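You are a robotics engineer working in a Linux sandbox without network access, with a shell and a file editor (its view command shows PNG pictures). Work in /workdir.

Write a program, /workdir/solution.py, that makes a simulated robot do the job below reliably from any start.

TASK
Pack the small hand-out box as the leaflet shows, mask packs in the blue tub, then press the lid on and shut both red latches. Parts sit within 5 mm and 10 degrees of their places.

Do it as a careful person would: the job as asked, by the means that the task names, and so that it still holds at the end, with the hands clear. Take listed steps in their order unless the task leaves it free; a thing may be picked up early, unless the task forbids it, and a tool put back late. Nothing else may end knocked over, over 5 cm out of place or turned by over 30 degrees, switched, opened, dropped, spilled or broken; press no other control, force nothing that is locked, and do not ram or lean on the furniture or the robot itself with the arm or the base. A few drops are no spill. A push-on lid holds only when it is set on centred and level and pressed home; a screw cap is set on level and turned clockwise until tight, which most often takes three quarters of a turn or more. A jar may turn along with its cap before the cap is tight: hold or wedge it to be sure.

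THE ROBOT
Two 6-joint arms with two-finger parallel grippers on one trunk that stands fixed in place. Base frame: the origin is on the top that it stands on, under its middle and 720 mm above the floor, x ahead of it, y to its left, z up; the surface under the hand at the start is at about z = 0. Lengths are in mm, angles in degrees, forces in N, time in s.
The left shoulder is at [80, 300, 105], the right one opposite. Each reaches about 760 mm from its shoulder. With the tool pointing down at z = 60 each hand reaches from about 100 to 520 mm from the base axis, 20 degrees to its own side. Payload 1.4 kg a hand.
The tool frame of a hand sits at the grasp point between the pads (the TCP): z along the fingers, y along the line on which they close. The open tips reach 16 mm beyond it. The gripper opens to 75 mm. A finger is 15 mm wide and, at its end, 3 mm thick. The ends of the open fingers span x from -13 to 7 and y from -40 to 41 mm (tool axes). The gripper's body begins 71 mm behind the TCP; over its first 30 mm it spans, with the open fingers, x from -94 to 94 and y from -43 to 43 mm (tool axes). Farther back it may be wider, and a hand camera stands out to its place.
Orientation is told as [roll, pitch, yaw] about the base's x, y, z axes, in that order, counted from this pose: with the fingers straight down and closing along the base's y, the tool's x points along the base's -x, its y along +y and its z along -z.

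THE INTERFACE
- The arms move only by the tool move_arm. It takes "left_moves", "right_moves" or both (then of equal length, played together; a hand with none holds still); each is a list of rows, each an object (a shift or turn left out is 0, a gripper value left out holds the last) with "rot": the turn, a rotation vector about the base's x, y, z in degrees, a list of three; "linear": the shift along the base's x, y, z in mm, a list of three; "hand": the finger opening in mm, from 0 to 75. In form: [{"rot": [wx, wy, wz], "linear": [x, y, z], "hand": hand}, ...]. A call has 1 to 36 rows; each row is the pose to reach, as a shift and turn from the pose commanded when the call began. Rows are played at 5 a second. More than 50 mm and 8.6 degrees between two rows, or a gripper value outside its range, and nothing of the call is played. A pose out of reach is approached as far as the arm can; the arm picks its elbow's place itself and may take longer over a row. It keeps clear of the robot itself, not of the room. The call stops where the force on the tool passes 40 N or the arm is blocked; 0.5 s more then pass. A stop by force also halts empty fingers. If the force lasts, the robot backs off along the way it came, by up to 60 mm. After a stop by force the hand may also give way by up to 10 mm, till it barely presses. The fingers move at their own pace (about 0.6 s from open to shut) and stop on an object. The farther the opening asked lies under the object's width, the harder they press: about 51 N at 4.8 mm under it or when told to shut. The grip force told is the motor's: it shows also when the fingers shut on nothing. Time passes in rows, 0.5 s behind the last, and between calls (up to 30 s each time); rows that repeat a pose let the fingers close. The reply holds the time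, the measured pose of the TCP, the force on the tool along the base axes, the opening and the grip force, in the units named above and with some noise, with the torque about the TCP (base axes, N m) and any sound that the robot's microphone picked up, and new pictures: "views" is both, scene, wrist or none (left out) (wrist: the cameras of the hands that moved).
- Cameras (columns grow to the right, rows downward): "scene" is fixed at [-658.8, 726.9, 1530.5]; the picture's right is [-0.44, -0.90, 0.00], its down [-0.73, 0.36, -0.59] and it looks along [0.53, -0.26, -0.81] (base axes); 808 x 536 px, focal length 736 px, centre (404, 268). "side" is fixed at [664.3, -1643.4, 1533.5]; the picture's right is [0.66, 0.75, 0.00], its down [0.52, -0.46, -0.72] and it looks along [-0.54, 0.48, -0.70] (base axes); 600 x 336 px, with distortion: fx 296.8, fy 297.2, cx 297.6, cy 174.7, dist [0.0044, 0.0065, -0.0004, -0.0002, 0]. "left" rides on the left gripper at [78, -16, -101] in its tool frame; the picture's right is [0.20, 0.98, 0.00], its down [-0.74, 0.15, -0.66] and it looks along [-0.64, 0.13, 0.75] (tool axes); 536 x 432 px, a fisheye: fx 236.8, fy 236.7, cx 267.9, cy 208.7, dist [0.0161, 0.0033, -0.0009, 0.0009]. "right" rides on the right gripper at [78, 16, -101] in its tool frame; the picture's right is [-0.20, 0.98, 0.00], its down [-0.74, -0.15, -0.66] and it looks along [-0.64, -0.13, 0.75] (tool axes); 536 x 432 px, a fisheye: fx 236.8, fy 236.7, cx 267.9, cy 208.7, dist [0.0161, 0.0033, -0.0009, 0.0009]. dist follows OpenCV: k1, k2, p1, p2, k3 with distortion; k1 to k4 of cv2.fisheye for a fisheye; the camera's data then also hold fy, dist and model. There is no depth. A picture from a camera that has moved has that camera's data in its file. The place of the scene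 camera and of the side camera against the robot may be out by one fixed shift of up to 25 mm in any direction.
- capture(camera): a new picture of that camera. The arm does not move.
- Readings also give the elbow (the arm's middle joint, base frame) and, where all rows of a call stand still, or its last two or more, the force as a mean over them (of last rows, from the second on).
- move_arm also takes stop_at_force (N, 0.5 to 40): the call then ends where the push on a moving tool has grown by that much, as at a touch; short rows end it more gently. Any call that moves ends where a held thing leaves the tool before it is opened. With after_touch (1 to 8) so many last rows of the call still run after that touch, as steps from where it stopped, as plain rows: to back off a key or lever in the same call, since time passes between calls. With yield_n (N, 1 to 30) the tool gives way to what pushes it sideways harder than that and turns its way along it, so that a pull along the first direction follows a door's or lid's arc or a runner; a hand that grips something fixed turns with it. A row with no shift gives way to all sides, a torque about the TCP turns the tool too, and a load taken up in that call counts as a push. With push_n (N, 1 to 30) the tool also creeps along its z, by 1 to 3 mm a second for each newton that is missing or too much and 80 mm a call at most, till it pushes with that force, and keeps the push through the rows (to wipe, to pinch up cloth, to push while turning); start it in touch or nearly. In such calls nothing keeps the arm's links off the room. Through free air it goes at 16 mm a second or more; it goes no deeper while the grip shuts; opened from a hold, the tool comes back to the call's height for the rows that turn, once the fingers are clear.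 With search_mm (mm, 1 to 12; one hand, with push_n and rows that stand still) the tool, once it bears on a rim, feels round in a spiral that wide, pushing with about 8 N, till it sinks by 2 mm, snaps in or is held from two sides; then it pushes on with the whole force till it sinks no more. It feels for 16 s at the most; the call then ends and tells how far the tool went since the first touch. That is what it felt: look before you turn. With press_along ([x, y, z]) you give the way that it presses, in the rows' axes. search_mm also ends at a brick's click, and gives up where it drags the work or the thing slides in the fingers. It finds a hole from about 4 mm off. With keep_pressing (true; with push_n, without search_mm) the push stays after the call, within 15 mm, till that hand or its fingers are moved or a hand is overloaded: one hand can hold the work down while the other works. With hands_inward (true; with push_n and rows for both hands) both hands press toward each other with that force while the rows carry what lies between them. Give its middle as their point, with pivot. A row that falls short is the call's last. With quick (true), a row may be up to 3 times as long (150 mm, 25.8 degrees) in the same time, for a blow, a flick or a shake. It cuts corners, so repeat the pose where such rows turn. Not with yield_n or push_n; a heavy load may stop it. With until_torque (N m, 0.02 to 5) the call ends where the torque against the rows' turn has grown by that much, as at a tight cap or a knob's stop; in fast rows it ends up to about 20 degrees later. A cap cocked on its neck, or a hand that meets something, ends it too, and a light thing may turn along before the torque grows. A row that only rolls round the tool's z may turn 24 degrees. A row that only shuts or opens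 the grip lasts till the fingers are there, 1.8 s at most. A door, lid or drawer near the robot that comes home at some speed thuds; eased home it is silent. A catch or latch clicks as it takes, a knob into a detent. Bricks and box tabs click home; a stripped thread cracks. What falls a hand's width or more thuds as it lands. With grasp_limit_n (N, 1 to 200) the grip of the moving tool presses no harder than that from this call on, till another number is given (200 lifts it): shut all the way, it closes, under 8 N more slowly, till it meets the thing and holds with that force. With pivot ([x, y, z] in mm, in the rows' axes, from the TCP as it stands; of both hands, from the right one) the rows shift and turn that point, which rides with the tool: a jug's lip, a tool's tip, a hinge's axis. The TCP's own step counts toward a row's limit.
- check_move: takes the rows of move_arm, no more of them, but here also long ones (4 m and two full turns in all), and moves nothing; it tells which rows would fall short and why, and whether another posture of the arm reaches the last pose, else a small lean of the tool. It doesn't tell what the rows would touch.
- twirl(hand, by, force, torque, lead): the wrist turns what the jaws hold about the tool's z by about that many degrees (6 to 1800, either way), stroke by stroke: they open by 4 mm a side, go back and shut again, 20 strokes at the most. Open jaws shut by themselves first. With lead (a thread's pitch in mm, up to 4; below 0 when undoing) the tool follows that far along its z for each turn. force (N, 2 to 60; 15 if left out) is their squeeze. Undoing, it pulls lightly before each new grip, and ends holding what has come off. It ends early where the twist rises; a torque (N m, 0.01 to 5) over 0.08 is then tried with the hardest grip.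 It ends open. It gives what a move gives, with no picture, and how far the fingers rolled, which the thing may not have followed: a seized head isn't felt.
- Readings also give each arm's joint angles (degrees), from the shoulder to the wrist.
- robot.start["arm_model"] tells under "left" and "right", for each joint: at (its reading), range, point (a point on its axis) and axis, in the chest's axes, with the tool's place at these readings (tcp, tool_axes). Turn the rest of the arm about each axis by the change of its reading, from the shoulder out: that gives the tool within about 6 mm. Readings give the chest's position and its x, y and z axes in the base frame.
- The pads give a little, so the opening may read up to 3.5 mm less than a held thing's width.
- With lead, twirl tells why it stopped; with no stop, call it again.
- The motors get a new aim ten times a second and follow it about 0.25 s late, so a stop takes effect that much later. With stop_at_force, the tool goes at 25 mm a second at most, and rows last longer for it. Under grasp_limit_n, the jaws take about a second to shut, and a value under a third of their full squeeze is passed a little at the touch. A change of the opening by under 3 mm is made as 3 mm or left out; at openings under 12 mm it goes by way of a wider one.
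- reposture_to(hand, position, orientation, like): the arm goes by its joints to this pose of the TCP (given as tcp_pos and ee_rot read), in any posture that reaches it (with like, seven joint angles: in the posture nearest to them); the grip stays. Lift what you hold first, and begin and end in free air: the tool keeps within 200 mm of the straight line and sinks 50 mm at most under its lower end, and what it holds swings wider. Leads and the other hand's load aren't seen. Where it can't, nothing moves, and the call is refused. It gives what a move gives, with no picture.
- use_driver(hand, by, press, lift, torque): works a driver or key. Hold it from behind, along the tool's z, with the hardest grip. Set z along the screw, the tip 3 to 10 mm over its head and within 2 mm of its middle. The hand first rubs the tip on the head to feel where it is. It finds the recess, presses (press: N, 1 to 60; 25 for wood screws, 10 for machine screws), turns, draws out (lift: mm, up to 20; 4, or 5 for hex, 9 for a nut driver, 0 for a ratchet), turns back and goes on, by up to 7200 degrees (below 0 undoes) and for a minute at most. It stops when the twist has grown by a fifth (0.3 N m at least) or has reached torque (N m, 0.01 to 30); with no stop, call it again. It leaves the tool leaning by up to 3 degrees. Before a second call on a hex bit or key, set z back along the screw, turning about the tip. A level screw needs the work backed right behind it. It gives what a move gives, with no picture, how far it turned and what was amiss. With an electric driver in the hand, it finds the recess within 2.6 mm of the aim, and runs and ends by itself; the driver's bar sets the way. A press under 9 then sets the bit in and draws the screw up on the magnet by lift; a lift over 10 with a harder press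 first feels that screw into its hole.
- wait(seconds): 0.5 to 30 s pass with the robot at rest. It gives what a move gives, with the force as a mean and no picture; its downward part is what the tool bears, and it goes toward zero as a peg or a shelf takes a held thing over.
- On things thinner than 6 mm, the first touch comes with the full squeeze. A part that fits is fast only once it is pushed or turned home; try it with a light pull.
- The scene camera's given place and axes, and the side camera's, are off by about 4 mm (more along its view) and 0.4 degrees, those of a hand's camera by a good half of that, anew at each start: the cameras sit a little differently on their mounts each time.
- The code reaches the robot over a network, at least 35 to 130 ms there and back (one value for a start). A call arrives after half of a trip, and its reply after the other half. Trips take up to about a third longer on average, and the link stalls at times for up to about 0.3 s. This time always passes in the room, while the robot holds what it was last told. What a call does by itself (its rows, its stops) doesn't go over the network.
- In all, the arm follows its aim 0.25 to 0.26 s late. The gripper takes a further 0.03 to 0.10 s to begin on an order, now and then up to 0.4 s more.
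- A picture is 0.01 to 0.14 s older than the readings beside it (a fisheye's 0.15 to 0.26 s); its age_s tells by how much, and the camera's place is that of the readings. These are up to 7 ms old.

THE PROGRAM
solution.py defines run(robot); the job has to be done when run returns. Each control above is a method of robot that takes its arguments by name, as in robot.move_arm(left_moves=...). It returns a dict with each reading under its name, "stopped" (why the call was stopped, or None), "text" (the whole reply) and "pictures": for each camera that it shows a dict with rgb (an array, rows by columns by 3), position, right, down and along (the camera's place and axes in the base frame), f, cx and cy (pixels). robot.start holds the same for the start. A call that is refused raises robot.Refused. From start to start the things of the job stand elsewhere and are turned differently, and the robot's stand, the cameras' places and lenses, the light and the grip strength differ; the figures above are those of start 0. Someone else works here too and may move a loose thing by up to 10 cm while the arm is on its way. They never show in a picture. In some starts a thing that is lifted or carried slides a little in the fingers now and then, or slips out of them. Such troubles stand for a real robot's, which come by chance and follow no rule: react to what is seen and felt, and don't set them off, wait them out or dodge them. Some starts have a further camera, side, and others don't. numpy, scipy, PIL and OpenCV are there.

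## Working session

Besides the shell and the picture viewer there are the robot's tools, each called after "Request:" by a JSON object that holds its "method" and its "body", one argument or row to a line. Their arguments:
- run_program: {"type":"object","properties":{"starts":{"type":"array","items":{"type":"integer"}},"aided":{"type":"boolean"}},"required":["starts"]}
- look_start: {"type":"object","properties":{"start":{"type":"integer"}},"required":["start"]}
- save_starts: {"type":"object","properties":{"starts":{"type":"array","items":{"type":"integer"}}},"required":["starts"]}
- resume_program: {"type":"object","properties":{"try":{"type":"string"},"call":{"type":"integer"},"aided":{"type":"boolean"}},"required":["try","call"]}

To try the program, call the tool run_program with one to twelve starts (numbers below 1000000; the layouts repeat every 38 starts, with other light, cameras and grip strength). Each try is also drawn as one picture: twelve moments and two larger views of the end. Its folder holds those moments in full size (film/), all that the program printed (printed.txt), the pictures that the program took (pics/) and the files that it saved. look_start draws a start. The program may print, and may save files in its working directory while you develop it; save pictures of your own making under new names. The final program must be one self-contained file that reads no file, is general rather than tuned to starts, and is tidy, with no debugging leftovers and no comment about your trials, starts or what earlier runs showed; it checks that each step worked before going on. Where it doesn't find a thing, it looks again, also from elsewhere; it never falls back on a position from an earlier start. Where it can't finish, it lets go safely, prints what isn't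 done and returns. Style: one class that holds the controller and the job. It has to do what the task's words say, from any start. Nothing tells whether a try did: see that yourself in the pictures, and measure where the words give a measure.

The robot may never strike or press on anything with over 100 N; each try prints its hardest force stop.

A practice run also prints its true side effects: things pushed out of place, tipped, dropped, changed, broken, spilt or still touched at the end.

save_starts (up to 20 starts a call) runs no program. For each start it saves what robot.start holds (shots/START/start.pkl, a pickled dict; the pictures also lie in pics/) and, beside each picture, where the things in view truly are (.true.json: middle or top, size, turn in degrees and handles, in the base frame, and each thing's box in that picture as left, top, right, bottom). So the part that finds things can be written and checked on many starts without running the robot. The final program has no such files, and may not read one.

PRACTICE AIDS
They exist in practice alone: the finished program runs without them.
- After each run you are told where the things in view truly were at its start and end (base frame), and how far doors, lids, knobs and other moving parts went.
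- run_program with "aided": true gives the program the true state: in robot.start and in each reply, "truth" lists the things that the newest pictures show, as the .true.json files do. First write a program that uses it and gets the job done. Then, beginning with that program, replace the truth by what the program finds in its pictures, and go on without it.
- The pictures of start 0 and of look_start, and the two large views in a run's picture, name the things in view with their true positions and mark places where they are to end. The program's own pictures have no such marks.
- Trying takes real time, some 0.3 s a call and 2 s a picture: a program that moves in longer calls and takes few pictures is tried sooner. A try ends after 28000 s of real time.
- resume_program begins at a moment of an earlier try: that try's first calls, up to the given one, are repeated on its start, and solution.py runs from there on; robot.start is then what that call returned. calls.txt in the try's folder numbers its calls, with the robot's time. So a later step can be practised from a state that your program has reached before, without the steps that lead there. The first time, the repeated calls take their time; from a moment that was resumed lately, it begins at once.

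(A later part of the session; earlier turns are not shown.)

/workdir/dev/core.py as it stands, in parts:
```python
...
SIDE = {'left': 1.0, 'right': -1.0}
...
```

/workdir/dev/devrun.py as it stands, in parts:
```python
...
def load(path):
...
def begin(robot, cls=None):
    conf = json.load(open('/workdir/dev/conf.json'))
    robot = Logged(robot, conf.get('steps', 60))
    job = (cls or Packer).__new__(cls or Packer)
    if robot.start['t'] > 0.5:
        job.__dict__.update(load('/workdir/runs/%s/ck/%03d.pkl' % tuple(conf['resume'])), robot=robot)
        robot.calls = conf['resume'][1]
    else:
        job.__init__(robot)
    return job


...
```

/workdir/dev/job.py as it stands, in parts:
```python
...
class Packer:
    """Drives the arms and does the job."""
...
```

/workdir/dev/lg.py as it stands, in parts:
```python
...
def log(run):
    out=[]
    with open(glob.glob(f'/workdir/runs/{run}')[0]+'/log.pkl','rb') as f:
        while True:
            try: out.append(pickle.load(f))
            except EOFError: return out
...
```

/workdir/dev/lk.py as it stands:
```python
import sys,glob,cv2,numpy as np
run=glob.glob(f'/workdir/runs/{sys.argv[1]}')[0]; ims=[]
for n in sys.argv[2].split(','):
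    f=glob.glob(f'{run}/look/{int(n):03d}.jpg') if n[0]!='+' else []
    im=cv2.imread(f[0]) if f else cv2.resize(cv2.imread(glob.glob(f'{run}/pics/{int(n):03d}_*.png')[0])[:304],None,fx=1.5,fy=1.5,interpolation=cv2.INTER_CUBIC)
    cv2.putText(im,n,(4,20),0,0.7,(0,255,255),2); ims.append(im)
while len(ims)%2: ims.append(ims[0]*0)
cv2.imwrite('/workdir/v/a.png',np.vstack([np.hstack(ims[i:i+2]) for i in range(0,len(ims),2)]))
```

Request:
{"method": "run_program", "body": {
  "starts": [6,11]
}}

```text
start 6: the program ran to its end; ended at 520 s after 197 calls; force stops 0; side effects: none; picture: runs/009_start6/film.png
truly, at the start (base frame, mm): hand-out box middle [302.0, 112.0, 38.0], turned -87.0 degrees; mask tub middle [630.0, 115.0, 22.0], turned 159.0 degrees; face mask pack middle [303.0, 334.0, 28.0], turned 20.0 degrees; pocket wipes pack middle [249.0, -115.0, 28.0], turned 143.0 degrees; pocket gel bottle middle [420.0, -368.0, 33.0], turned 66.0 degrees; face mask pack middle [300.0, 390.0, 28.0], turned 3.0 degrees; pocket wipes pack middle [482.0, -272.0, 28.0], turned -92.0 degrees; pocket gel bottle middle [419.0, -121.0, 33.0], turned 120.0 degrees; face mask pack middle [277.0, 452.0, 28.0], turned 4.0 degrees; pocket wipes pack middle [311.0, -212.0, 28.0], turned 143.0 degrees; pocket gel bottle middle [505.0, -153.0, 33.0], turned 66.0 degrees; face mask pack middle [329.0, 522.0, 28.0], turned 0.0 degrees; pocket wipes pack middle [433.0, -447.0, 28.0], turned -130.0 degrees; pocket gel bottle middle [408.0, -180.0, 33.0], turned 7.0 degrees; face mask pack middle [234.0, 585.0, 28.0], turned -23.0 degrees; pocket wipes pack middle [298.0, -377.0, 28.0], turned -107.0 degrees
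truly, at the end (base frame, mm): hand-out box middle [303.0, 111.0, 38.0], turned -87.0 degrees; mask tub middle [298.0, 194.0, 26.0], turned -87.0 degrees; face mask pack middle [229.0, 189.0, 36.0], turned -87.0 degrees; pocket wipes pack middle [317.0, 80.0, 33.0], turned 101.0 degrees; pocket gel bottle middle [420.0, -368.0, 33.0], turned 66.0 degrees; face mask pack middle [263.0, 191.0, 36.0], turned -86.0 degrees; pocket wipes pack middle [482.0, -272.0, 28.0], turned -92.0 degrees; pocket gel bottle middle [419.0, -121.0, 33.0], turned 120.0 degrees; face mask pack middle [297.0, 192.0, 36.0], turned -87.0 degrees; pocket wipes pack middle [311.0, -212.0, 28.0], turned 143.0 degrees; pocket gel bottle middle [505.0, -153.0, 33.0], turned 66.0 degrees; face mask pack middle [331.0, 194.0, 36.0], turned -87.0 degrees; pocket wipes pack middle [433.0, -447.0, 28.0], turned -130.0 degrees; pocket gel bottle middle [408.0, -180.0, 33.0], turned 7.0 degrees; face mask pack middle [365.0, 196.0, 36.0], turned -87.0 degrees; pocket wipes pack middle [298.0, -377.0, 28.0], turned -107.0 degrees
 0.  -0.3 -0.1]
160 381    in [-0.1 -0.  16.5 -0.3 -0.1  0.2]
161 383 stop stopped in row 4 (left hand): the force on the tool changed by as much as w [-0.8  1.9 17.6  2.5  0.8 -0.2] [-3.8, 3.0, -0.8]
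161 383    short [ 0.2 -2.2 11.1 -0.7 -0.3  0.1]
162 384 stop stopped in row 4 (left hand): the force on the tool changed by as much as w [-0.5 -0.2 15.   2.2  0.5 -0.4] [-3.7, 3.9, -1.4]
162 384    down [ 0.4 -2.3 11.  -0.5 -0.3 -0. ]
164 387 look [-0.   0.   0.1 -0.   0.  -0. ] bo0.72/244 ma0.56/32 
164 387 rests [ 0.5 -1.8  9.7] 1.8 False
164 387 ==== wipes left 1.4 lean 0 at [ 0.  0. 47.] [343.3  78.5] -> [ 33.3 -34.    4. ] 
165 390 look [-0.  -0.   0.2  0.1  0.  -0. ] bo0.71/250 
166 392 look [-0.1  0.   0.1  0.  -0.  -0. ] bo0.74/238 ma0.59/34 
166 392    over [-1.5 -1.6 -1.5  3.3  1.8 -0.5]
167 393    line [ 0.2  2.   1.3  0.8 -0.2  0.3]
168 395    at [ 0.2  0.1  2.4 -0.3 -0.2  0.3]
169 397 grip 20.5 16.2
170 400 stop stopped in row 7 (left hand): the held thing left the tool; the commanded p [ 6.5  0.9  0.5  2.8  1.4 -0.6] [1.3, -0.4, 1.1]
170 400 look [-0.   0.   0.1  0.   0.  -0. ] bo0.83/227 ma0.43/21 ma0.47/61 LOST
170 400    in hand [0. 0. 0. 0. 0. 0.] 0.0
171 404 look [ 0.1  0.2  0.3 -0.   0.1  0. ] bo0.80/286 tu0.50/61 
wipes [(0.22, 0.27)]
173 414 look [ 0.  -0.1  0.1  0.   0.  -0. ] bo0.81/220 tu0.53/33 ma0.56/19 ma0.48/19 ma0.31/18 wi0.54/19 
wipes []
175 425 look [-0.1 -0.2  0.2  0.1  0.   0. ] bo0.86/229 
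wipes []
177 433 look [-0.1  0.1  0.3  0.   0.   0. ] bo0.91/216 ma0.50/31 ma0.53/30 
wipes []
178 436 look [-0.1  0.1  0.1  0.  -0.  -0.1] bo0.81/196 ma0.47/25 
wipes []
180 446 look [ 0.  0.  0. -0. -0.  0.] bo0.75/140 ma0.55/24 
wipes []
181 451 look [-0.  -0.1  0.1  0.   0.   0. ] bo0.76/219 ma0.44/16 ma0.59/30 
wipes []
183 459 look [ 0.   0.1 -0.  -0.   0.  -0. ] bo0.87/186 tu0.61/101 li0.92/135 ma0.53/27 ma0.53/28 ma0.53/28 
wipes [(0.37, 0.25)]
184 464 look [0.1 0.  0.2 0.  0.1 0. ] bo0.84/143 li0.83/146 
wipes [(0.36, 0.24)]
185 468 look [-0.1  0.  -0.1 -0.  -0.   0. ] li0.90/175 
wipes [(0.44, 0.44)]
187 476 look [ 0.  -0.2  0.1  0.1  0.  -0. ] wi0.59/27 
wipes []
189 486 look [-0.   0.2  0.   0.   0.  -0. ] tu0.45/41 li0.96/134 
wipes []
191 493 look [ 0.  0. -0. -0.  0. -0.]  
wipes []
192 497 look [-0.   0.1 -0.1 -0.  -0.  -0. ]  
wipes []
193 501 look [-0.  -0.1  0.   0.   0.  -0. ]  
wipes []
194 506 look [ 0.  -0.  -0.1 -0.  -0.   0. ]  
wipes []
196 515 look [0. 0. 0. 0. 0. 0.]  
wipes []
Not done: a wipes was not found

start 11: the program ran to its end; ended at 634 s after 227 calls; force stops 0; side effects: hb wipes4 is still touched; picture: runs/009_start11/film.png
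truly, at the start (base frame, mm): hand-out box middle [288.0, 146.0, 38.0], turned -85.0 degrees; mask tub middle [529.0, 270.0, 22.0], turned 11.0 degrees; face mask pack middle [167.0, 421.0, 28.0], turned 9.0 degrees; pocket wipes pack middle [394.0, -347.0, 28.0], turned -31.0 degrees; pocket gel bottle middle [530.0, 27.0, 33.0], turned -65.0 degrees; face mask pack middle [338.0, 735.0, 28.0], turned -160.0 degrees; pocket wipes pack middle [384.0, -107.0, 28.0], turned -20.0 degrees; pocket gel bottle middle [413.0, -187.0, 33.0], turned 84.0 degrees; face mask pack middle [240.0, 552.0, 28.0], turned 4.0 degrees; pocket wipes pack middle [148.0, -209.0, 28.0], turned -60.0 degrees; pocket gel bottle middle [478.0, 95.0, 33.0], turned -179.0 degrees; face mask pack middle [302.0, 601.0, 28.0], turned -7.0 degrees; pocket wipes pack middle [333.0, -209.0, 28.0], turned -178.0 degrees; pocket gel bottle middle [532.0, 86.0, 33.0], turned -97.0 degrees; face mask pack middle [312.0, 667.0, 28.0], turned 7.0 degrees; pocket wipes pack middle [504.0, -211.0, 28.0], turned 64.0 degrees
truly, at the end (base frame, mm): hand-out box middle [288.0, 146.0, 38.0], turned -85.0 degrees; mask tub middle [281.0, 223.0, 26.0], turned 95.0 degrees; face mask pack middle [246.0, 218.0, 36.0], turned -85.0 degrees; pocket wipes pack middle [290.0, 113.0, 32.0], turned 95.0 degrees; pocket gel bottle middle [530.0, 27.0, 33.0], turned -65.0 degrees; face mask pack middle [212.0, 215.0, 36.0], turned 96.0 degrees; pocket wipes pack middle [324.0, 116.0, 32.0], turned 95.0 degrees; pocket gel bottle middle [413.0, -187.0, 33.0], turned 84.0 degrees; face mask pack middle [280.0, 221.0, 36.0], turned -85.0 degrees; pocket wipes pack middle [358.0, 117.0, 32.0], turned -85.0 degrees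; pocket gel bottle middle [478.0, 95.0, 33.0], turned -179.0 degrees; face mask pack middle [314.0, 224.0, 36.0], turned -85.0 degrees; pocket wipes pack middle [256.0, 110.0, 32.0], turned -85.0 degrees; pocket gel bottle middle [532.0, 86.0, 33.0], turned -97.0 degrees; face mask pack middle [348.0, 227.0, 36.0], turned -85.0 degrees; pocket wipes pack middle [205.0, -378.0, 202.0], turned -29.0 degrees
 in hand [-1.   0.3 -0.2 -0.2 -1.2  0.1] 20.5
185 473    over [ 0.4  0.1 41.8 -1.2 -0.3  1. ]
186 474    line [ 0.2 -0.8  0.5 -0.7  0.1 -0. ]
187 476    in [-0.7 -1.9 12.2 -0.3  0.1 -0.4]
188 478 stop stopped in row 5 (left hand): the force on the tool changed by as much as w [-1.6 -2.7  7.1 -1.2  0.2  0.1] [-3.3, 2.0, -1.5]
188 478    down [-0.5 -0.2  0.7 -0.2 -0.2 -0.3]
190 481 look [ 0.1 -0.1 -0.   0.   0.   0. ] bo0.84/165 ma0.33/18 ma0.50/26 ma0.44/19 wi0.50/53 tu0.56/31 
190 481 rests [-1.6 -0.6  0.1] 0.3 True
190 481 ==== wipes right 5.1 lean 12 at [ 0.  0. 47.] [ 506.9 -211.1] -> [ 33.3 -68.    4. ] 
192 490 look [-0.  -0.  -0.2  0.  -0.   0. ] wi0.58/23 wi0.57/55 
193 493 look [-0.   0.1 -0.2 -0.  -0.   0. ] wi0.54/23 wi0.56/65 
193 493    over [-2.1  0.4 -2.6  0.5  0.6 -0.7]
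194 495    line [-0.2 -0.4  0.4  0.2  0.  -0. ]
195 496    at [-0.2  1.2  0.6 -0.   0.   0. ]
196 498 grip 23.2 13.5
197 503 look [-0.  0.  0. -0. -0.  0.] bo0.78/201 LOST
197 503    in hand [0. 0. 0. 0. 0. 0.] 20.5
198 507 look [-0. -0. -0.  0. -0. -0.] bo0.60/156 ma0.47/18 wi0.33/15 tu0.45/29 LOSTLOSTLOST
wipes []
200 518 look [ 0.2  0.2  0.1 -0.1  0.1  0. ] bo0.79/211 ma0.52/79 
wipes [(0.27, 0.09)]
202 526 look [ 0.   0.  -0.1 -0.   0.   0. ] bo0.78/119 ma0.36/16 
wipes [(0.26, 0.02)]
203 531 look [-0.  -0.  -0.1  0.  -0.  -0. ] bo0.69/160 ma0.52/29 
wipes []
205 539 look [-0.  -0.1 -0.1  0.  -0.   0. ] bo0.90/173 
wipes []
207 547 look [ 0.  -0.1 -0.1 -0.   0.   0. ] bo0.83/192 ma0.40/17 ma0.41/18 tu0.46/44 
wipes []
210 559 look [ 0.   0.  -0.   0.  -0.  -0.1]  
wipes [(0.3, 0.08)]
212 570 look [-0. -0.  0. -0.  0.  0.] bo0.83/200 ma0.50/28 wi0.50/26 wi0.50/25 
wipes [(0.31, 0.07)]
214 578 look [ 0.1 -0.1  0.   0.1  0.  -0. ] li0.87/188 
wipes [(0.42, 0.11), (0.34, 0.16)]
215 583 look [ 0.   0.   0.1 -0.   0.   0.1] bo0.93/184 ma0.53/26 ma0.53/26 wi0.57/31 LOST
wipes [(0.64, 0.31), (0.62, 0.18)]
216 588 look [-0.1 -0.   0.  -0.  -0.   0. ] li0.91/162 
wipes []
218 594 look [ 0. -0. -0.  0.  0. -0.]  
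wipes [(0.7, 0.46), (0.74, 0.21)]
219 598 look [ 0.  0. -0.  0. -0. -0.]  
wipes [(0.52, 0.11), (0.55, 0.05)]
220 603 look [ 0.   0.1 -0.  -0.  -0.  -0. ]  
wipes [(0.49, 0.04), (0.35, 0.12)]
222 610 look [-0.1  0.  -0.  -0.  -0.  -0. ] ma0.58/15 li0.91/204 
wipes [(0.49, 0.04), (0.35, 0.12)]
224 619 look [ 0.  0. -0. -0. -0. -0.]  
wipes [(0.45, 0.06), (0.41, 0.11)]
226 628 look [ 0. -0.  0. -0. -0.  0.]  
wipes [(0.47, 0.12), (0.46, 0.12)]
Not done: a wipes was not found
```

```bash
cd /workdir/runs; grep -n "====" 009_start6/printed.txt | cut -c1-120; awk '/==== wipes/{f=1} f' 009_start6/printed.txt | head -60 | cut -c1-170
```

```text
8:19 67 ==== tub left 8.8 lean 12 at [54.  0. 37.] [636.7 113.3] -> [-79.  -0.   4.] 
28:33 119 ==== mask left 1.4 lean 0 at [ 0.  0. 47.] [307.4 390.5] -> [  0. -34.   3.] 
48:47 149 ==== mask left 1.9 lean 0 at [ 0.  0. 47.] [284.5 452.9] -> [-0.  0.  3.] 
66:59 179 ==== mask left 2.0 lean 0 at [ 0.  0. 47.] [337.  521.8] -> [-0. 34.  3.] 
86:73 210 ==== mask left 2.0 lean 0 at [ 0.  0. 47.] [242.5 585.2] -> [ 0. 68.  3.] 
104:85 239 ==== mask left 3.7 lean 0 at [ 0.  0. 47.] [310.7 333.9] -> [ -0. -68.   3.] 
122:97 269 ==== wipes left 1.5 lean 0 at [ 0.  0. 47.] [ 253.  -115.4] -> [ 33.3 -34.    4. ] 
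174:129 328 ==== wipes left 1.4 lean 0 at [ 0.  0. 47.] [275.   74.8] -> [33.3 34.   4. ] 
228:164 387 ==== wipes left 1.4 lean 0 at [ 0.  0. 47.] [343.3  78.5] -> [ 33.3 -34.    4. ] 
97 269 ==== wipes left 1.5 lean 0 at [ 0.  0. 47.] [ 253.  -115.4] -> [ 33.3 -34.    4. ] 
98 274 look [ 0.   0.2 -0.2 -0.1 -0.  -0. ] bo0.87/252 
99 276 look [ 0.   0.  -0.1 -0.  -0.  -0. ] bo0.84/265 
99 276    over [-1.6  1.4 -3.5  0.3  0.7  0.6]
100 277    line [-0.6 -0.1  1.7  0.   0.3  0.5]
101 279    at [-0.3 -0.3 -0.4 -0.3 -0.2 -0.1]
102 281 grip 20.8 16.0
103 285 look [-0.1 -0.2  0.1  0.1 -0.1 -0. ] bo0.82/211 ma0.44/14 wi*0.87/40 
103 285    in hand [-1.2  0.1  0.5  0.1 -0.3  0.3] 20.8
104 288 look [-0.1 -0.1  0.1  0.1 -0.  -0. ] bo0.77/237 wi*0.56/46 
104 288    in hand [-0.8 -0.2  0.8  0.2  0.3  0.1] 20.8
104 288    over [-0.3  0.6 39.2  0.5  0.1 -0. ]
105 290    line [ 0.   0.7 -0.2  0.2  0.2  0.1]
106 292 stop stopped in row 6 (left hand): the force on the tool changed by as much as w [ 0.7 -0.8  3.1 -0.5  0.4  0.3] [-2.7, 1.6, -2.0]
106 292    in [ 0.9 -4.1 14.9 -0.9  0.1 -0.1]
107 293 stop stopped in row 4 (left hand): the force on the tool changed by as much as w [ 0.3 -4.1 14.7 -1.3  0.4 -0.1] [-3.5, 3.3, -2.0]
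107 293    short [-0.6 -3.9 10.7 -0.8  0.1 -0.3]
108 295 stop stopped in row 5 (left hand): the force on the tool changed by as much as w [-0.1 -4.2 10.6 -1.2  0.5 -0.2] [-2.3, 2.8, -1.4]
108 295    down [ 0.3 -3.1  7.1 -0.6  0.1 -0.2]
109 297 look [-0.  -0.   0.1  0.   0.   0. ] bo0.76/239 wi*0.54/43 
109 297    in hand [ 2.3  1.4 -2.2 -0.9  1.3  0.3] 20.8
109 297    over [ 1.6  1.5 37.4  1.6 -0.7 -0.2]
110 299    line [-0.6  3.6  1.3  1.5 -0.1  0.2]
111 300    line [-0.4  0.7 -0.4 -0.   0.2  0.2]
112 302    in [ 0.1 -2.5 14.9 -0.8 -0.   0.2]
113 303 stop stopped in row 3 (left hand): the force on the tool changed by as much as w [-0.2 -1.6 15.8 -0.4  0.1  0.4] [-2.0, 2.4, -1.9]
113 303    short [ 0.3 -4.1 10.6 -1.2 -0.  -0. ]
114 304 stop stopped in row 3 (left hand): the force on the tool changed by as much as w [ 0.3 -3.1 14.1 -0.7  0.2  0.3] [-4.1, 1.9, -1.0]
114 304    down [ 0.5 -3.8 10.2 -1.   0.1  0. ]
115 307 look [-0.  -0.   0.1  0.   0.   0. ] bo0.74/239 ma0.46/31 wi*0.48/49 
115 307    in hand [ 4.4  0.7 -2.3 -0.3  3.7  0.3] 20.8
115 307    over [ 1.3  4.8 40.4  4.4 -0.  -0. ]
116 308    line [-1.9  5.7 -1.3  1.7  0.4  0.6]
117 310    line [-0.2 -1.1  0.6 -0.3 -0.3 -0. ]
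118 311    in [ 1.  -1.6 14.5 -0.6 -0.6 -0. ]
119 313 stop stopped in row 4 (left hand): the force on the tool changed by as much as w [ 0.6 -0.2 16.2  1.  -0.6  0.3] [-3.1, 2.3, -1.8]
119 313    short [ 1.6 -3.2 10.  -0.4 -0.3 -0.2]
120 314 stop stopped in row 3 (left hand): the force on the tool changed by as much as w [ 1.5 -0.7 11.9  1.3 -0.1  0.3] [-1.5, 1.6, -1.7]
120 314    down [ 1.4 -1.7  8.1 -0.2 -0.  -0. ]
121 316 look [ 0.   0.1  0.1 -0.   0.   0. ] bo0.73/245 ma0.50/31 wi*0.45/48 
121 316    in hand [ 0.3  0.2 -0.6 -0.2  0.2  0. ] 20.8
121 316    over [ 0.5  1.1 37.9  1.3  0.4 -0.1]
122 318    line [-1.3  3.5 -0.1  1.1  0.3  0.1]
123 319    line [ 1.5 -0.2  1.5  0.  -0.2  0.2]
124 320    line [ 0.3  0.5 -0.7  0.  -0.1  0.2]
125 322    in [ 0.9 -1.  13.5 -0.1 -0.3  0. ]
126 323 stop stopped in row 4 (left hand): the force on the tool changed by as much as w [ 1.8  1.4 11.9  2.  -0.4  0.1] [-2.8, 3.6, -2.4]
126 323    short [ 1.  -1.3  7.  -0.3 -0.5 -0.1]
127 324 stop stopped in row 3 (left hand): the force on the tool changed by as much as w [ 2.9  0.3 10.2  1.6 -0.5  0.1] [-2.6, 2.7, -1.8]
127 324    down [ 1.8 -2.   6.1 -0.4 -0.3  0. ]
129 328 look [-0.1 -0.1  0.1  0.1 -0.  -0. ] bo0.72/258 wi0.53/31 
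129 328 rests [ 2.  -0.1  6.1] 1.6 False
129 328 ==== wipes left 1.4 lean 0 at [ 0.  0. 47.] [275.   74.8] -> [33.3 34.   4. ] 
130 331 look [-0.   0.   0.2 -0.   0.  -0. ] bo0.75/231 
131 333 look [-0.1 -0.1  0.1  0.1 -0.  -0. ] bo0.75/224 
131 333    over [-3.9  0.9  2.1  1.2  1.   0.4]
132 335    line [-0.  -0.1 -2.3  0.4  0.3  0. ]
133 337    at [ 0.2  0.5  2.2 -0.  -0.2 -0.1]
134 340 grip 20.8 12.2
135 342 look [ 0.  -0.1  0.2  0.1 -0.  -0. ] bo0.93/210 ma0.58/28 wi*0.44/34 
```

```bash
cd /workdir/runs; grep -E "rests|grip" 009_start11/printed.txt | cut -c1-120; cd ../dev; python3 lk.py 009_start11 193,197,185,190,198,215
```

```text
25 97 grip 2.7 22.7
33 123 grip 2.7 22.4
42 142 rests [ 1.  -0.   2.3] 0.8 True
47 154 grip 17.5 13.0
55 172 rests [ 0.2 -0.3  1.7] 0.7 True
60 184 grip 17.5 13.8
67 201 rests [ 1.  -0.6  1.1] 0.5 True
75 226 grip 17.5 12.8
85 245 rests [ 0.5 -1.1  2.8] 1.3 True
94 272 grip 17.5 13.3
101 289 rests [-0.3 -1.2  2.1] 0.9 True
107 302 grip 17.5 13.3
114 320 rests [-0.7 -0.6  2.4] 0.4 True
120 337 grip 20.5 14.0
127 353 rests [ 0.3 -1.   1. ] 0.9 True
132 366 grip 20.5 14.7
141 385 rests [-0.3 -0.7 -0. ] 1.3 True
146 398 grip 20.5 14.8
166 435 rests [ 0.8 -0.8  0.5] 2.7 True
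183 465 grip 20.5 14.1
190 481 rests [-1.6 -0.6  0.1] 0.3 True
196 498 grip 23.2 13.5
```

View /workdir/v/a.png

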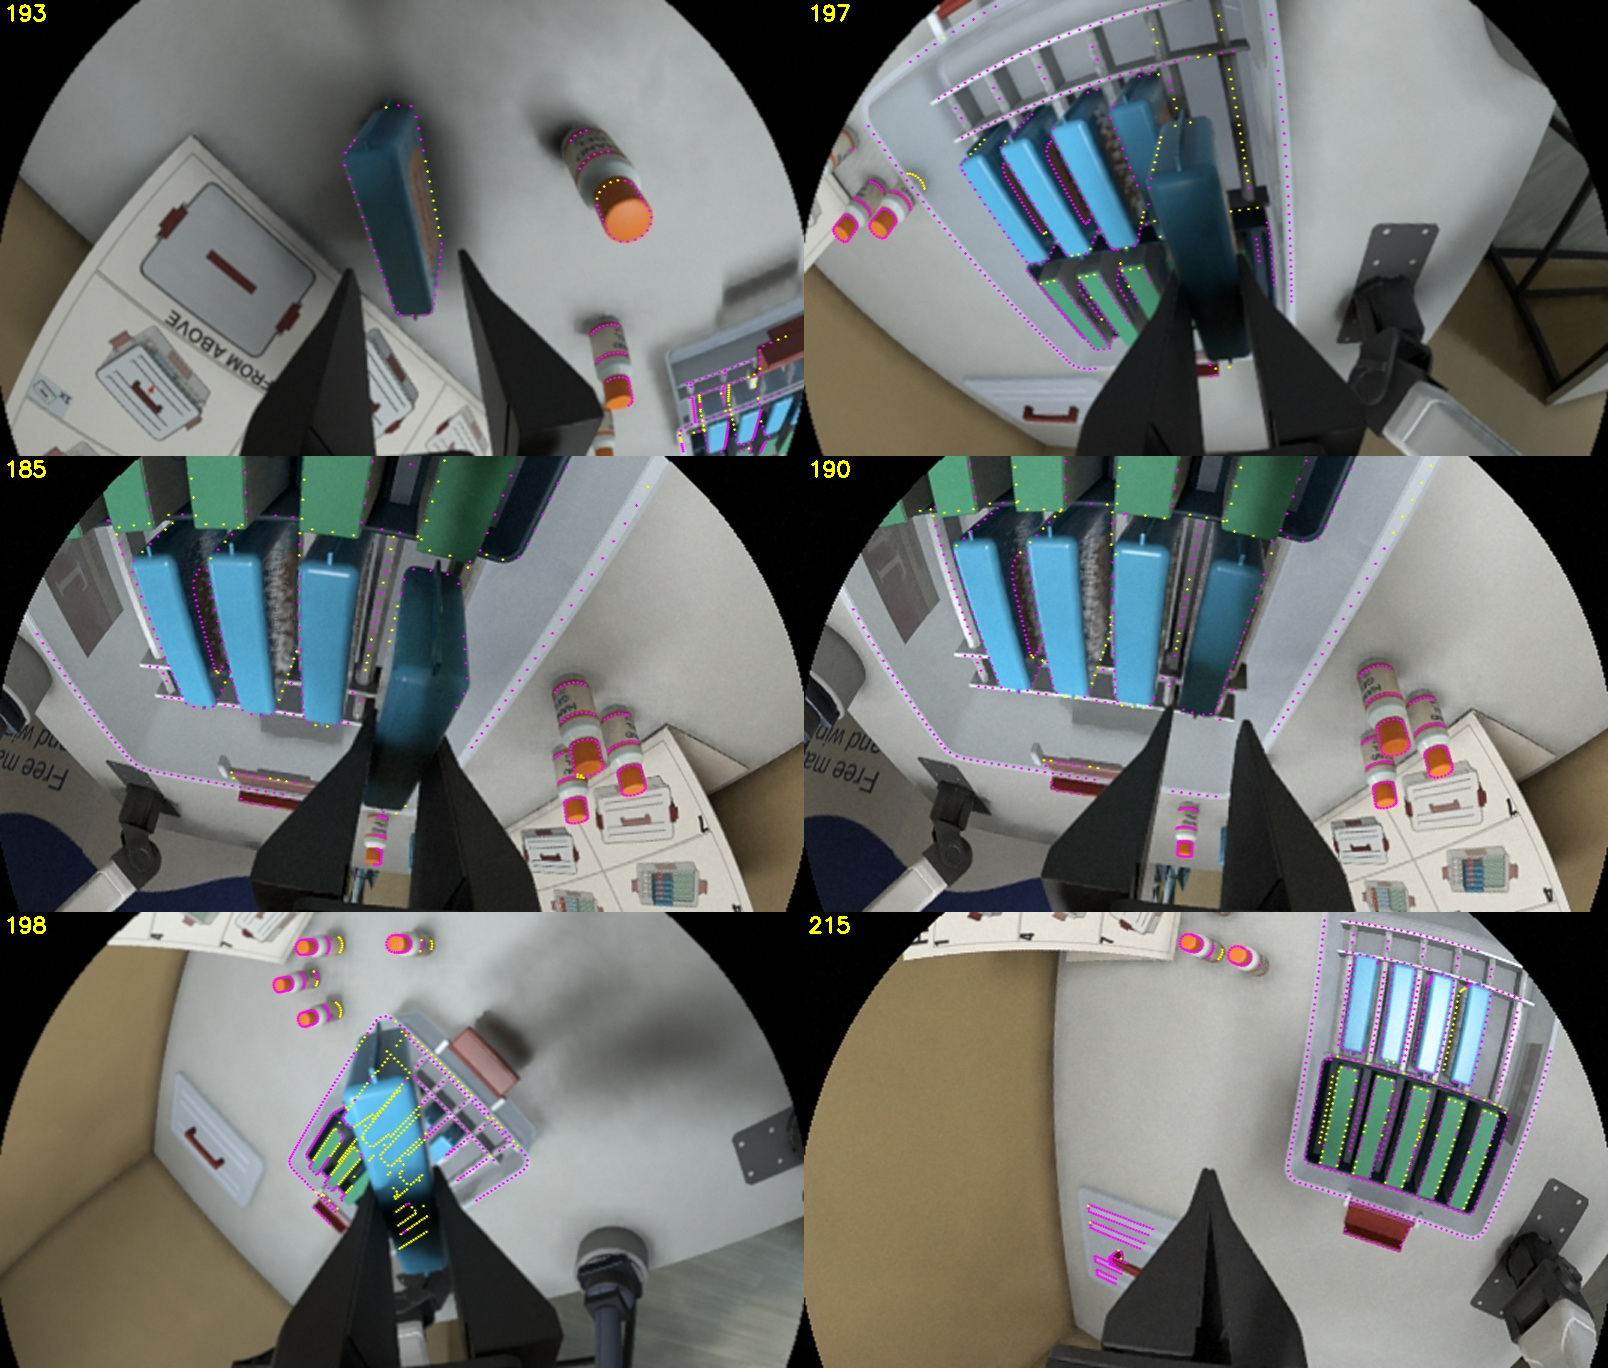

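```bash
cd /workdir/dev; python3 lk.py 009_start6 99,+104,104,121,+129,129
```

```text
Traceback (most recent call last):
  File "/workdir/dev/lk.py", line 5, in <module>
    im=cv2.imread(f[0]) if f else cv2.resize(cv2.imread(glob.glob(f'{run}/pics/{int(n):03d}_*.png')[0])[:304],None,fx=1.5,fy=1.5,interpolation=cv2.INTER_CUBIC)
                                                        ~~~~~~~~~~~~~~~~~~~~~~~~~~~~~~~~~~~~~~~~~~~^^^
IndexError: list index out of range
```

View /workdir/v/a.png

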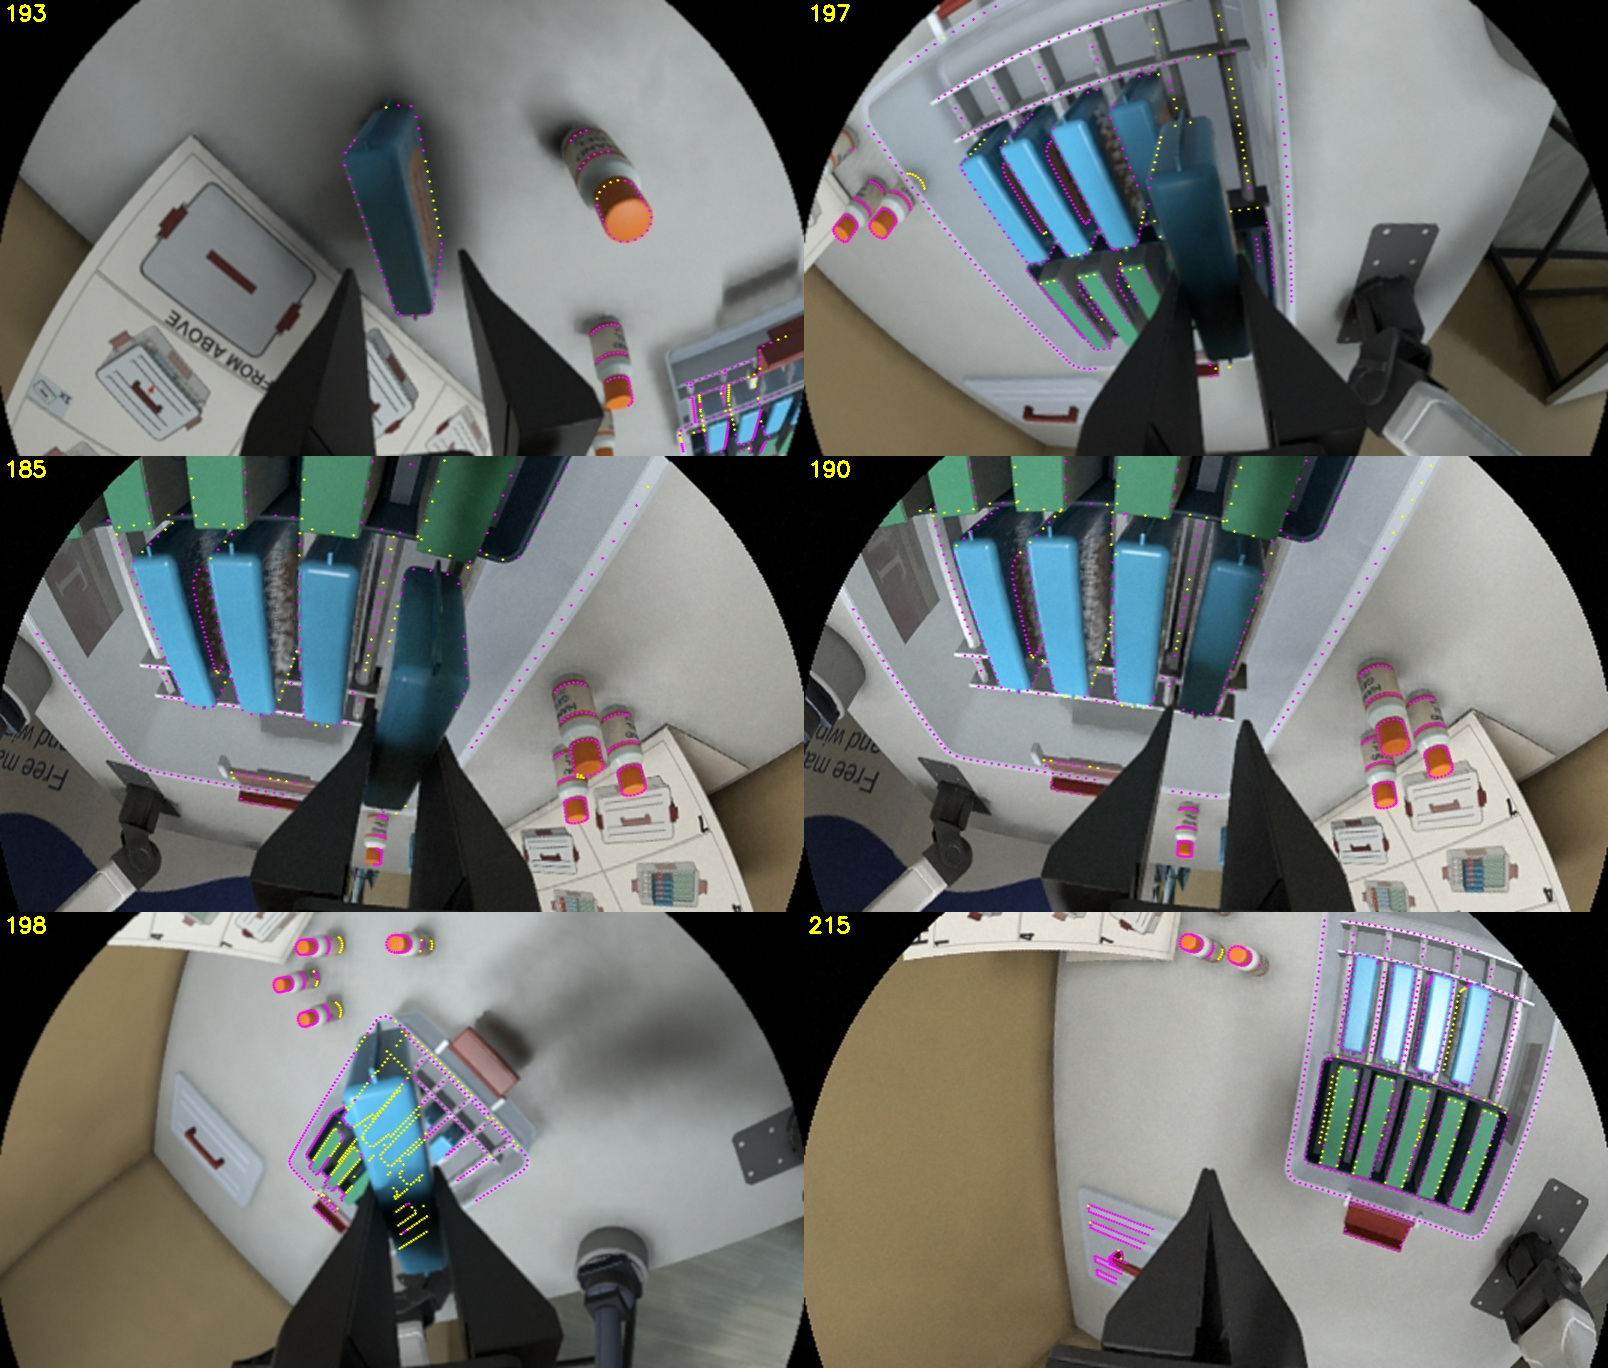

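```bash
cd /workdir/runs; ls 009_start6/pics | grep png | tr '\n' ' '; ls 009_start6/look | tr '\n' ' '
```

```text
000_left.png 000_right.png 000_scene.png 002_left.png 004_left.png 005_left.png 007_left.png 008_left.png 010_left.png 011_left.png 013_left.png 014_left.png 017_right.png 019_right.png 020_right.png 022_right.png 023_right.png 025_right.png 026_right.png 028_right.png 031_left.png 033_left.png 038_left.png 040_left.png 047_left.png 049_left.png 050_left.png 055_left.png 057_left.png 065_left.png 066_left.png 068_left.png 072_left.png 074_left.png 080_left.png 081_left.png 082_left.png 087_left.png 089_left.png 097_left.png 098_left.png 099_left.png 104_left.png 105_left.png 111_left.png 112_left.png 114_left.png 118_left.png 120_left.png 125_left.png 126_left.png 128_left.png 132_left.png 133_left.png 139_left.png 146_left.png 152_left.png 161_left.png 162_left.png 163_left.png 168_left.png 169_left.png 175_left.png 182_left.png 190_left.png 199_left.png 200_left.png 201_left.png 205_left.png 207_left.png 209_right.png 211_left.png 214_left.png 215_left.png 217_right.png 218_right.png 221_left.png 222_left.png 223_left.png 225_right.png 228_left.png 230_right.png 231_right.png 232_right.png 233_right.png 236_left.png 021.jpg 022.jpg 026.jpg 027.jpg 033.jpg 034.jpg 035.jpg 039.jpg 040.jpg 047.jpg 048.jpg 049.jpg 053.jpg 054.jpg 059.jpg 060.jpg 061.jpg 065.jpg 066.jpg 073.jpg 074.jpg 075.jpg 079.jpg 080.jpg 085.jpg 086.jpg 087.jpg 091.jpg 092.jpg 097.jpg 098.jpg 099.jpg 103.jpg 104.jpg 109.jpg 115.jpg 121.jpg 129.jpg 130.jpg 131.jpg 135.jpg 136.jpg 142.jpg 148.jpg 156.jpg 164.jpg 165.jpg 166.jpg 170.jpg 171.jpg 173.jpg 175.jpg 177.jpg 178.jpg 180.jpg 181.jpg 183.jpg 184.jpg 185.jpg 187.jpg 189.jpg 191.jpg 192.jpg 193.jpg 194.jpg 196.jpg 
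```

```bash
cd /workdir/dev; cat > replay.py <<'E'
from devrun import *
import glob, sys
def sheet(ims, name='a', cols=2, labels=None):
    ims=[np.ascontiguousarray(i) for i in ims]
    if labels is not None:
        for i,l in zip(ims,labels): cv2.putText(i,str(l),(4,18),0,0.55,(255,255,0),2)
    while len(ims)%cols: ims.append(np.zeros_like(ims[0]))
    cv2.imwrite('/workdir/v/'+name+'.png',np.vstack([np.hstack(ims[i:i+cols]) for i in range(0,len(ims),cols)])[:,:,::-1])
def folder(run): return glob.glob(f'/workdir/runs/{run}')[0]
def log(run):
    out={}; files=sorted(f for f in glob.glob(folder(run)+'/pics/*.png') if os.path.basename(f)[:3]!='000' and ('left' in f or 'right' in f))
    files.sort(key=lambda f:int(os.path.basename(f).split('_')[0]))
    with open(folder(run)+'/log.pkl','rb') as f:
        while True:
            try: n,name,kw,r=pickle.load(f)
            except EOFError: break
            out[n]=(name,kw,r)
    need=[p for n in out for c,p in sorted(out[n][2]['pictures'].items()) if c in SIDE]
    for p,f in zip(need[::-1],files[::-1]): p['file']=f
    return out
def filled(r):
    return dict(r,pictures={c:dict(p,rgb=cv2.imread(p['file'])[:,:,::-1]) for c,p in r['pictures'].items() if 'file' in p})
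class Done(Exception): pass
class Fake:
    Refused=KeyError; steps=99
    def __init__(s,run,at,until,looked=None):
        s.L,s.calls,s.until,s.cb=log(run),at,until,looked
    def __getattr__(s,name):
        def call(**kw):
            s.calls+=1
            if s.calls>s.until or s.calls not in s.L: raise Done
            return filled(s.L[s.calls][2])
        return call
    def checkpoint(s,job): pass
    def looked(s,job,shot):
        if s.cb: s.cb(job,shot)
def job_at(run,call,looked=None,until=None):
    at=max(int(os.path.basename(f)[:-4]) for f in glob.glob(folder(run)+'/ck/*.pkl') if int(os.path.basename(f)[:-4])<=call)
    job=Packer.__new__(Packer); job.__dict__.update(load(folder(run)+'/ck/%03d.pkl'%at),robot=Fake(run,at,until or call,looked))
    return job
def rerun(run,call,until,looked=None):
    job=job_at(run,call,looked,until)
    try: job.run()
    except Done: pass
    return job
E
cat > lk.py <<'E'
from replay import *
run=sys.argv[1]; L=log(run); ims=[]; names=sys.argv[2].split(',')
for n in names:
    f=glob.glob(f'{folder(run)}/look/{int(n):03d}.jpg') if n[0]!='+' else []
    if f: im=cv2.imread(f[0])[:,:,::-1]
    else:
        im=cv2.resize(list(filled(L[int(n)][2])['pictures'].values())[0]['rgb'][:304],None,fx=1.5,fy=1.5,interpolation=cv2.INTER_CUBIC); im=(255*(im/255.)**0.7).astype(np.uint8)
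    ims.append(im)
sheet(ims,labels=names)
E
python3 lk.py 009_start6 99,+104,104,121,+129,129
```

```text
(no output)
```

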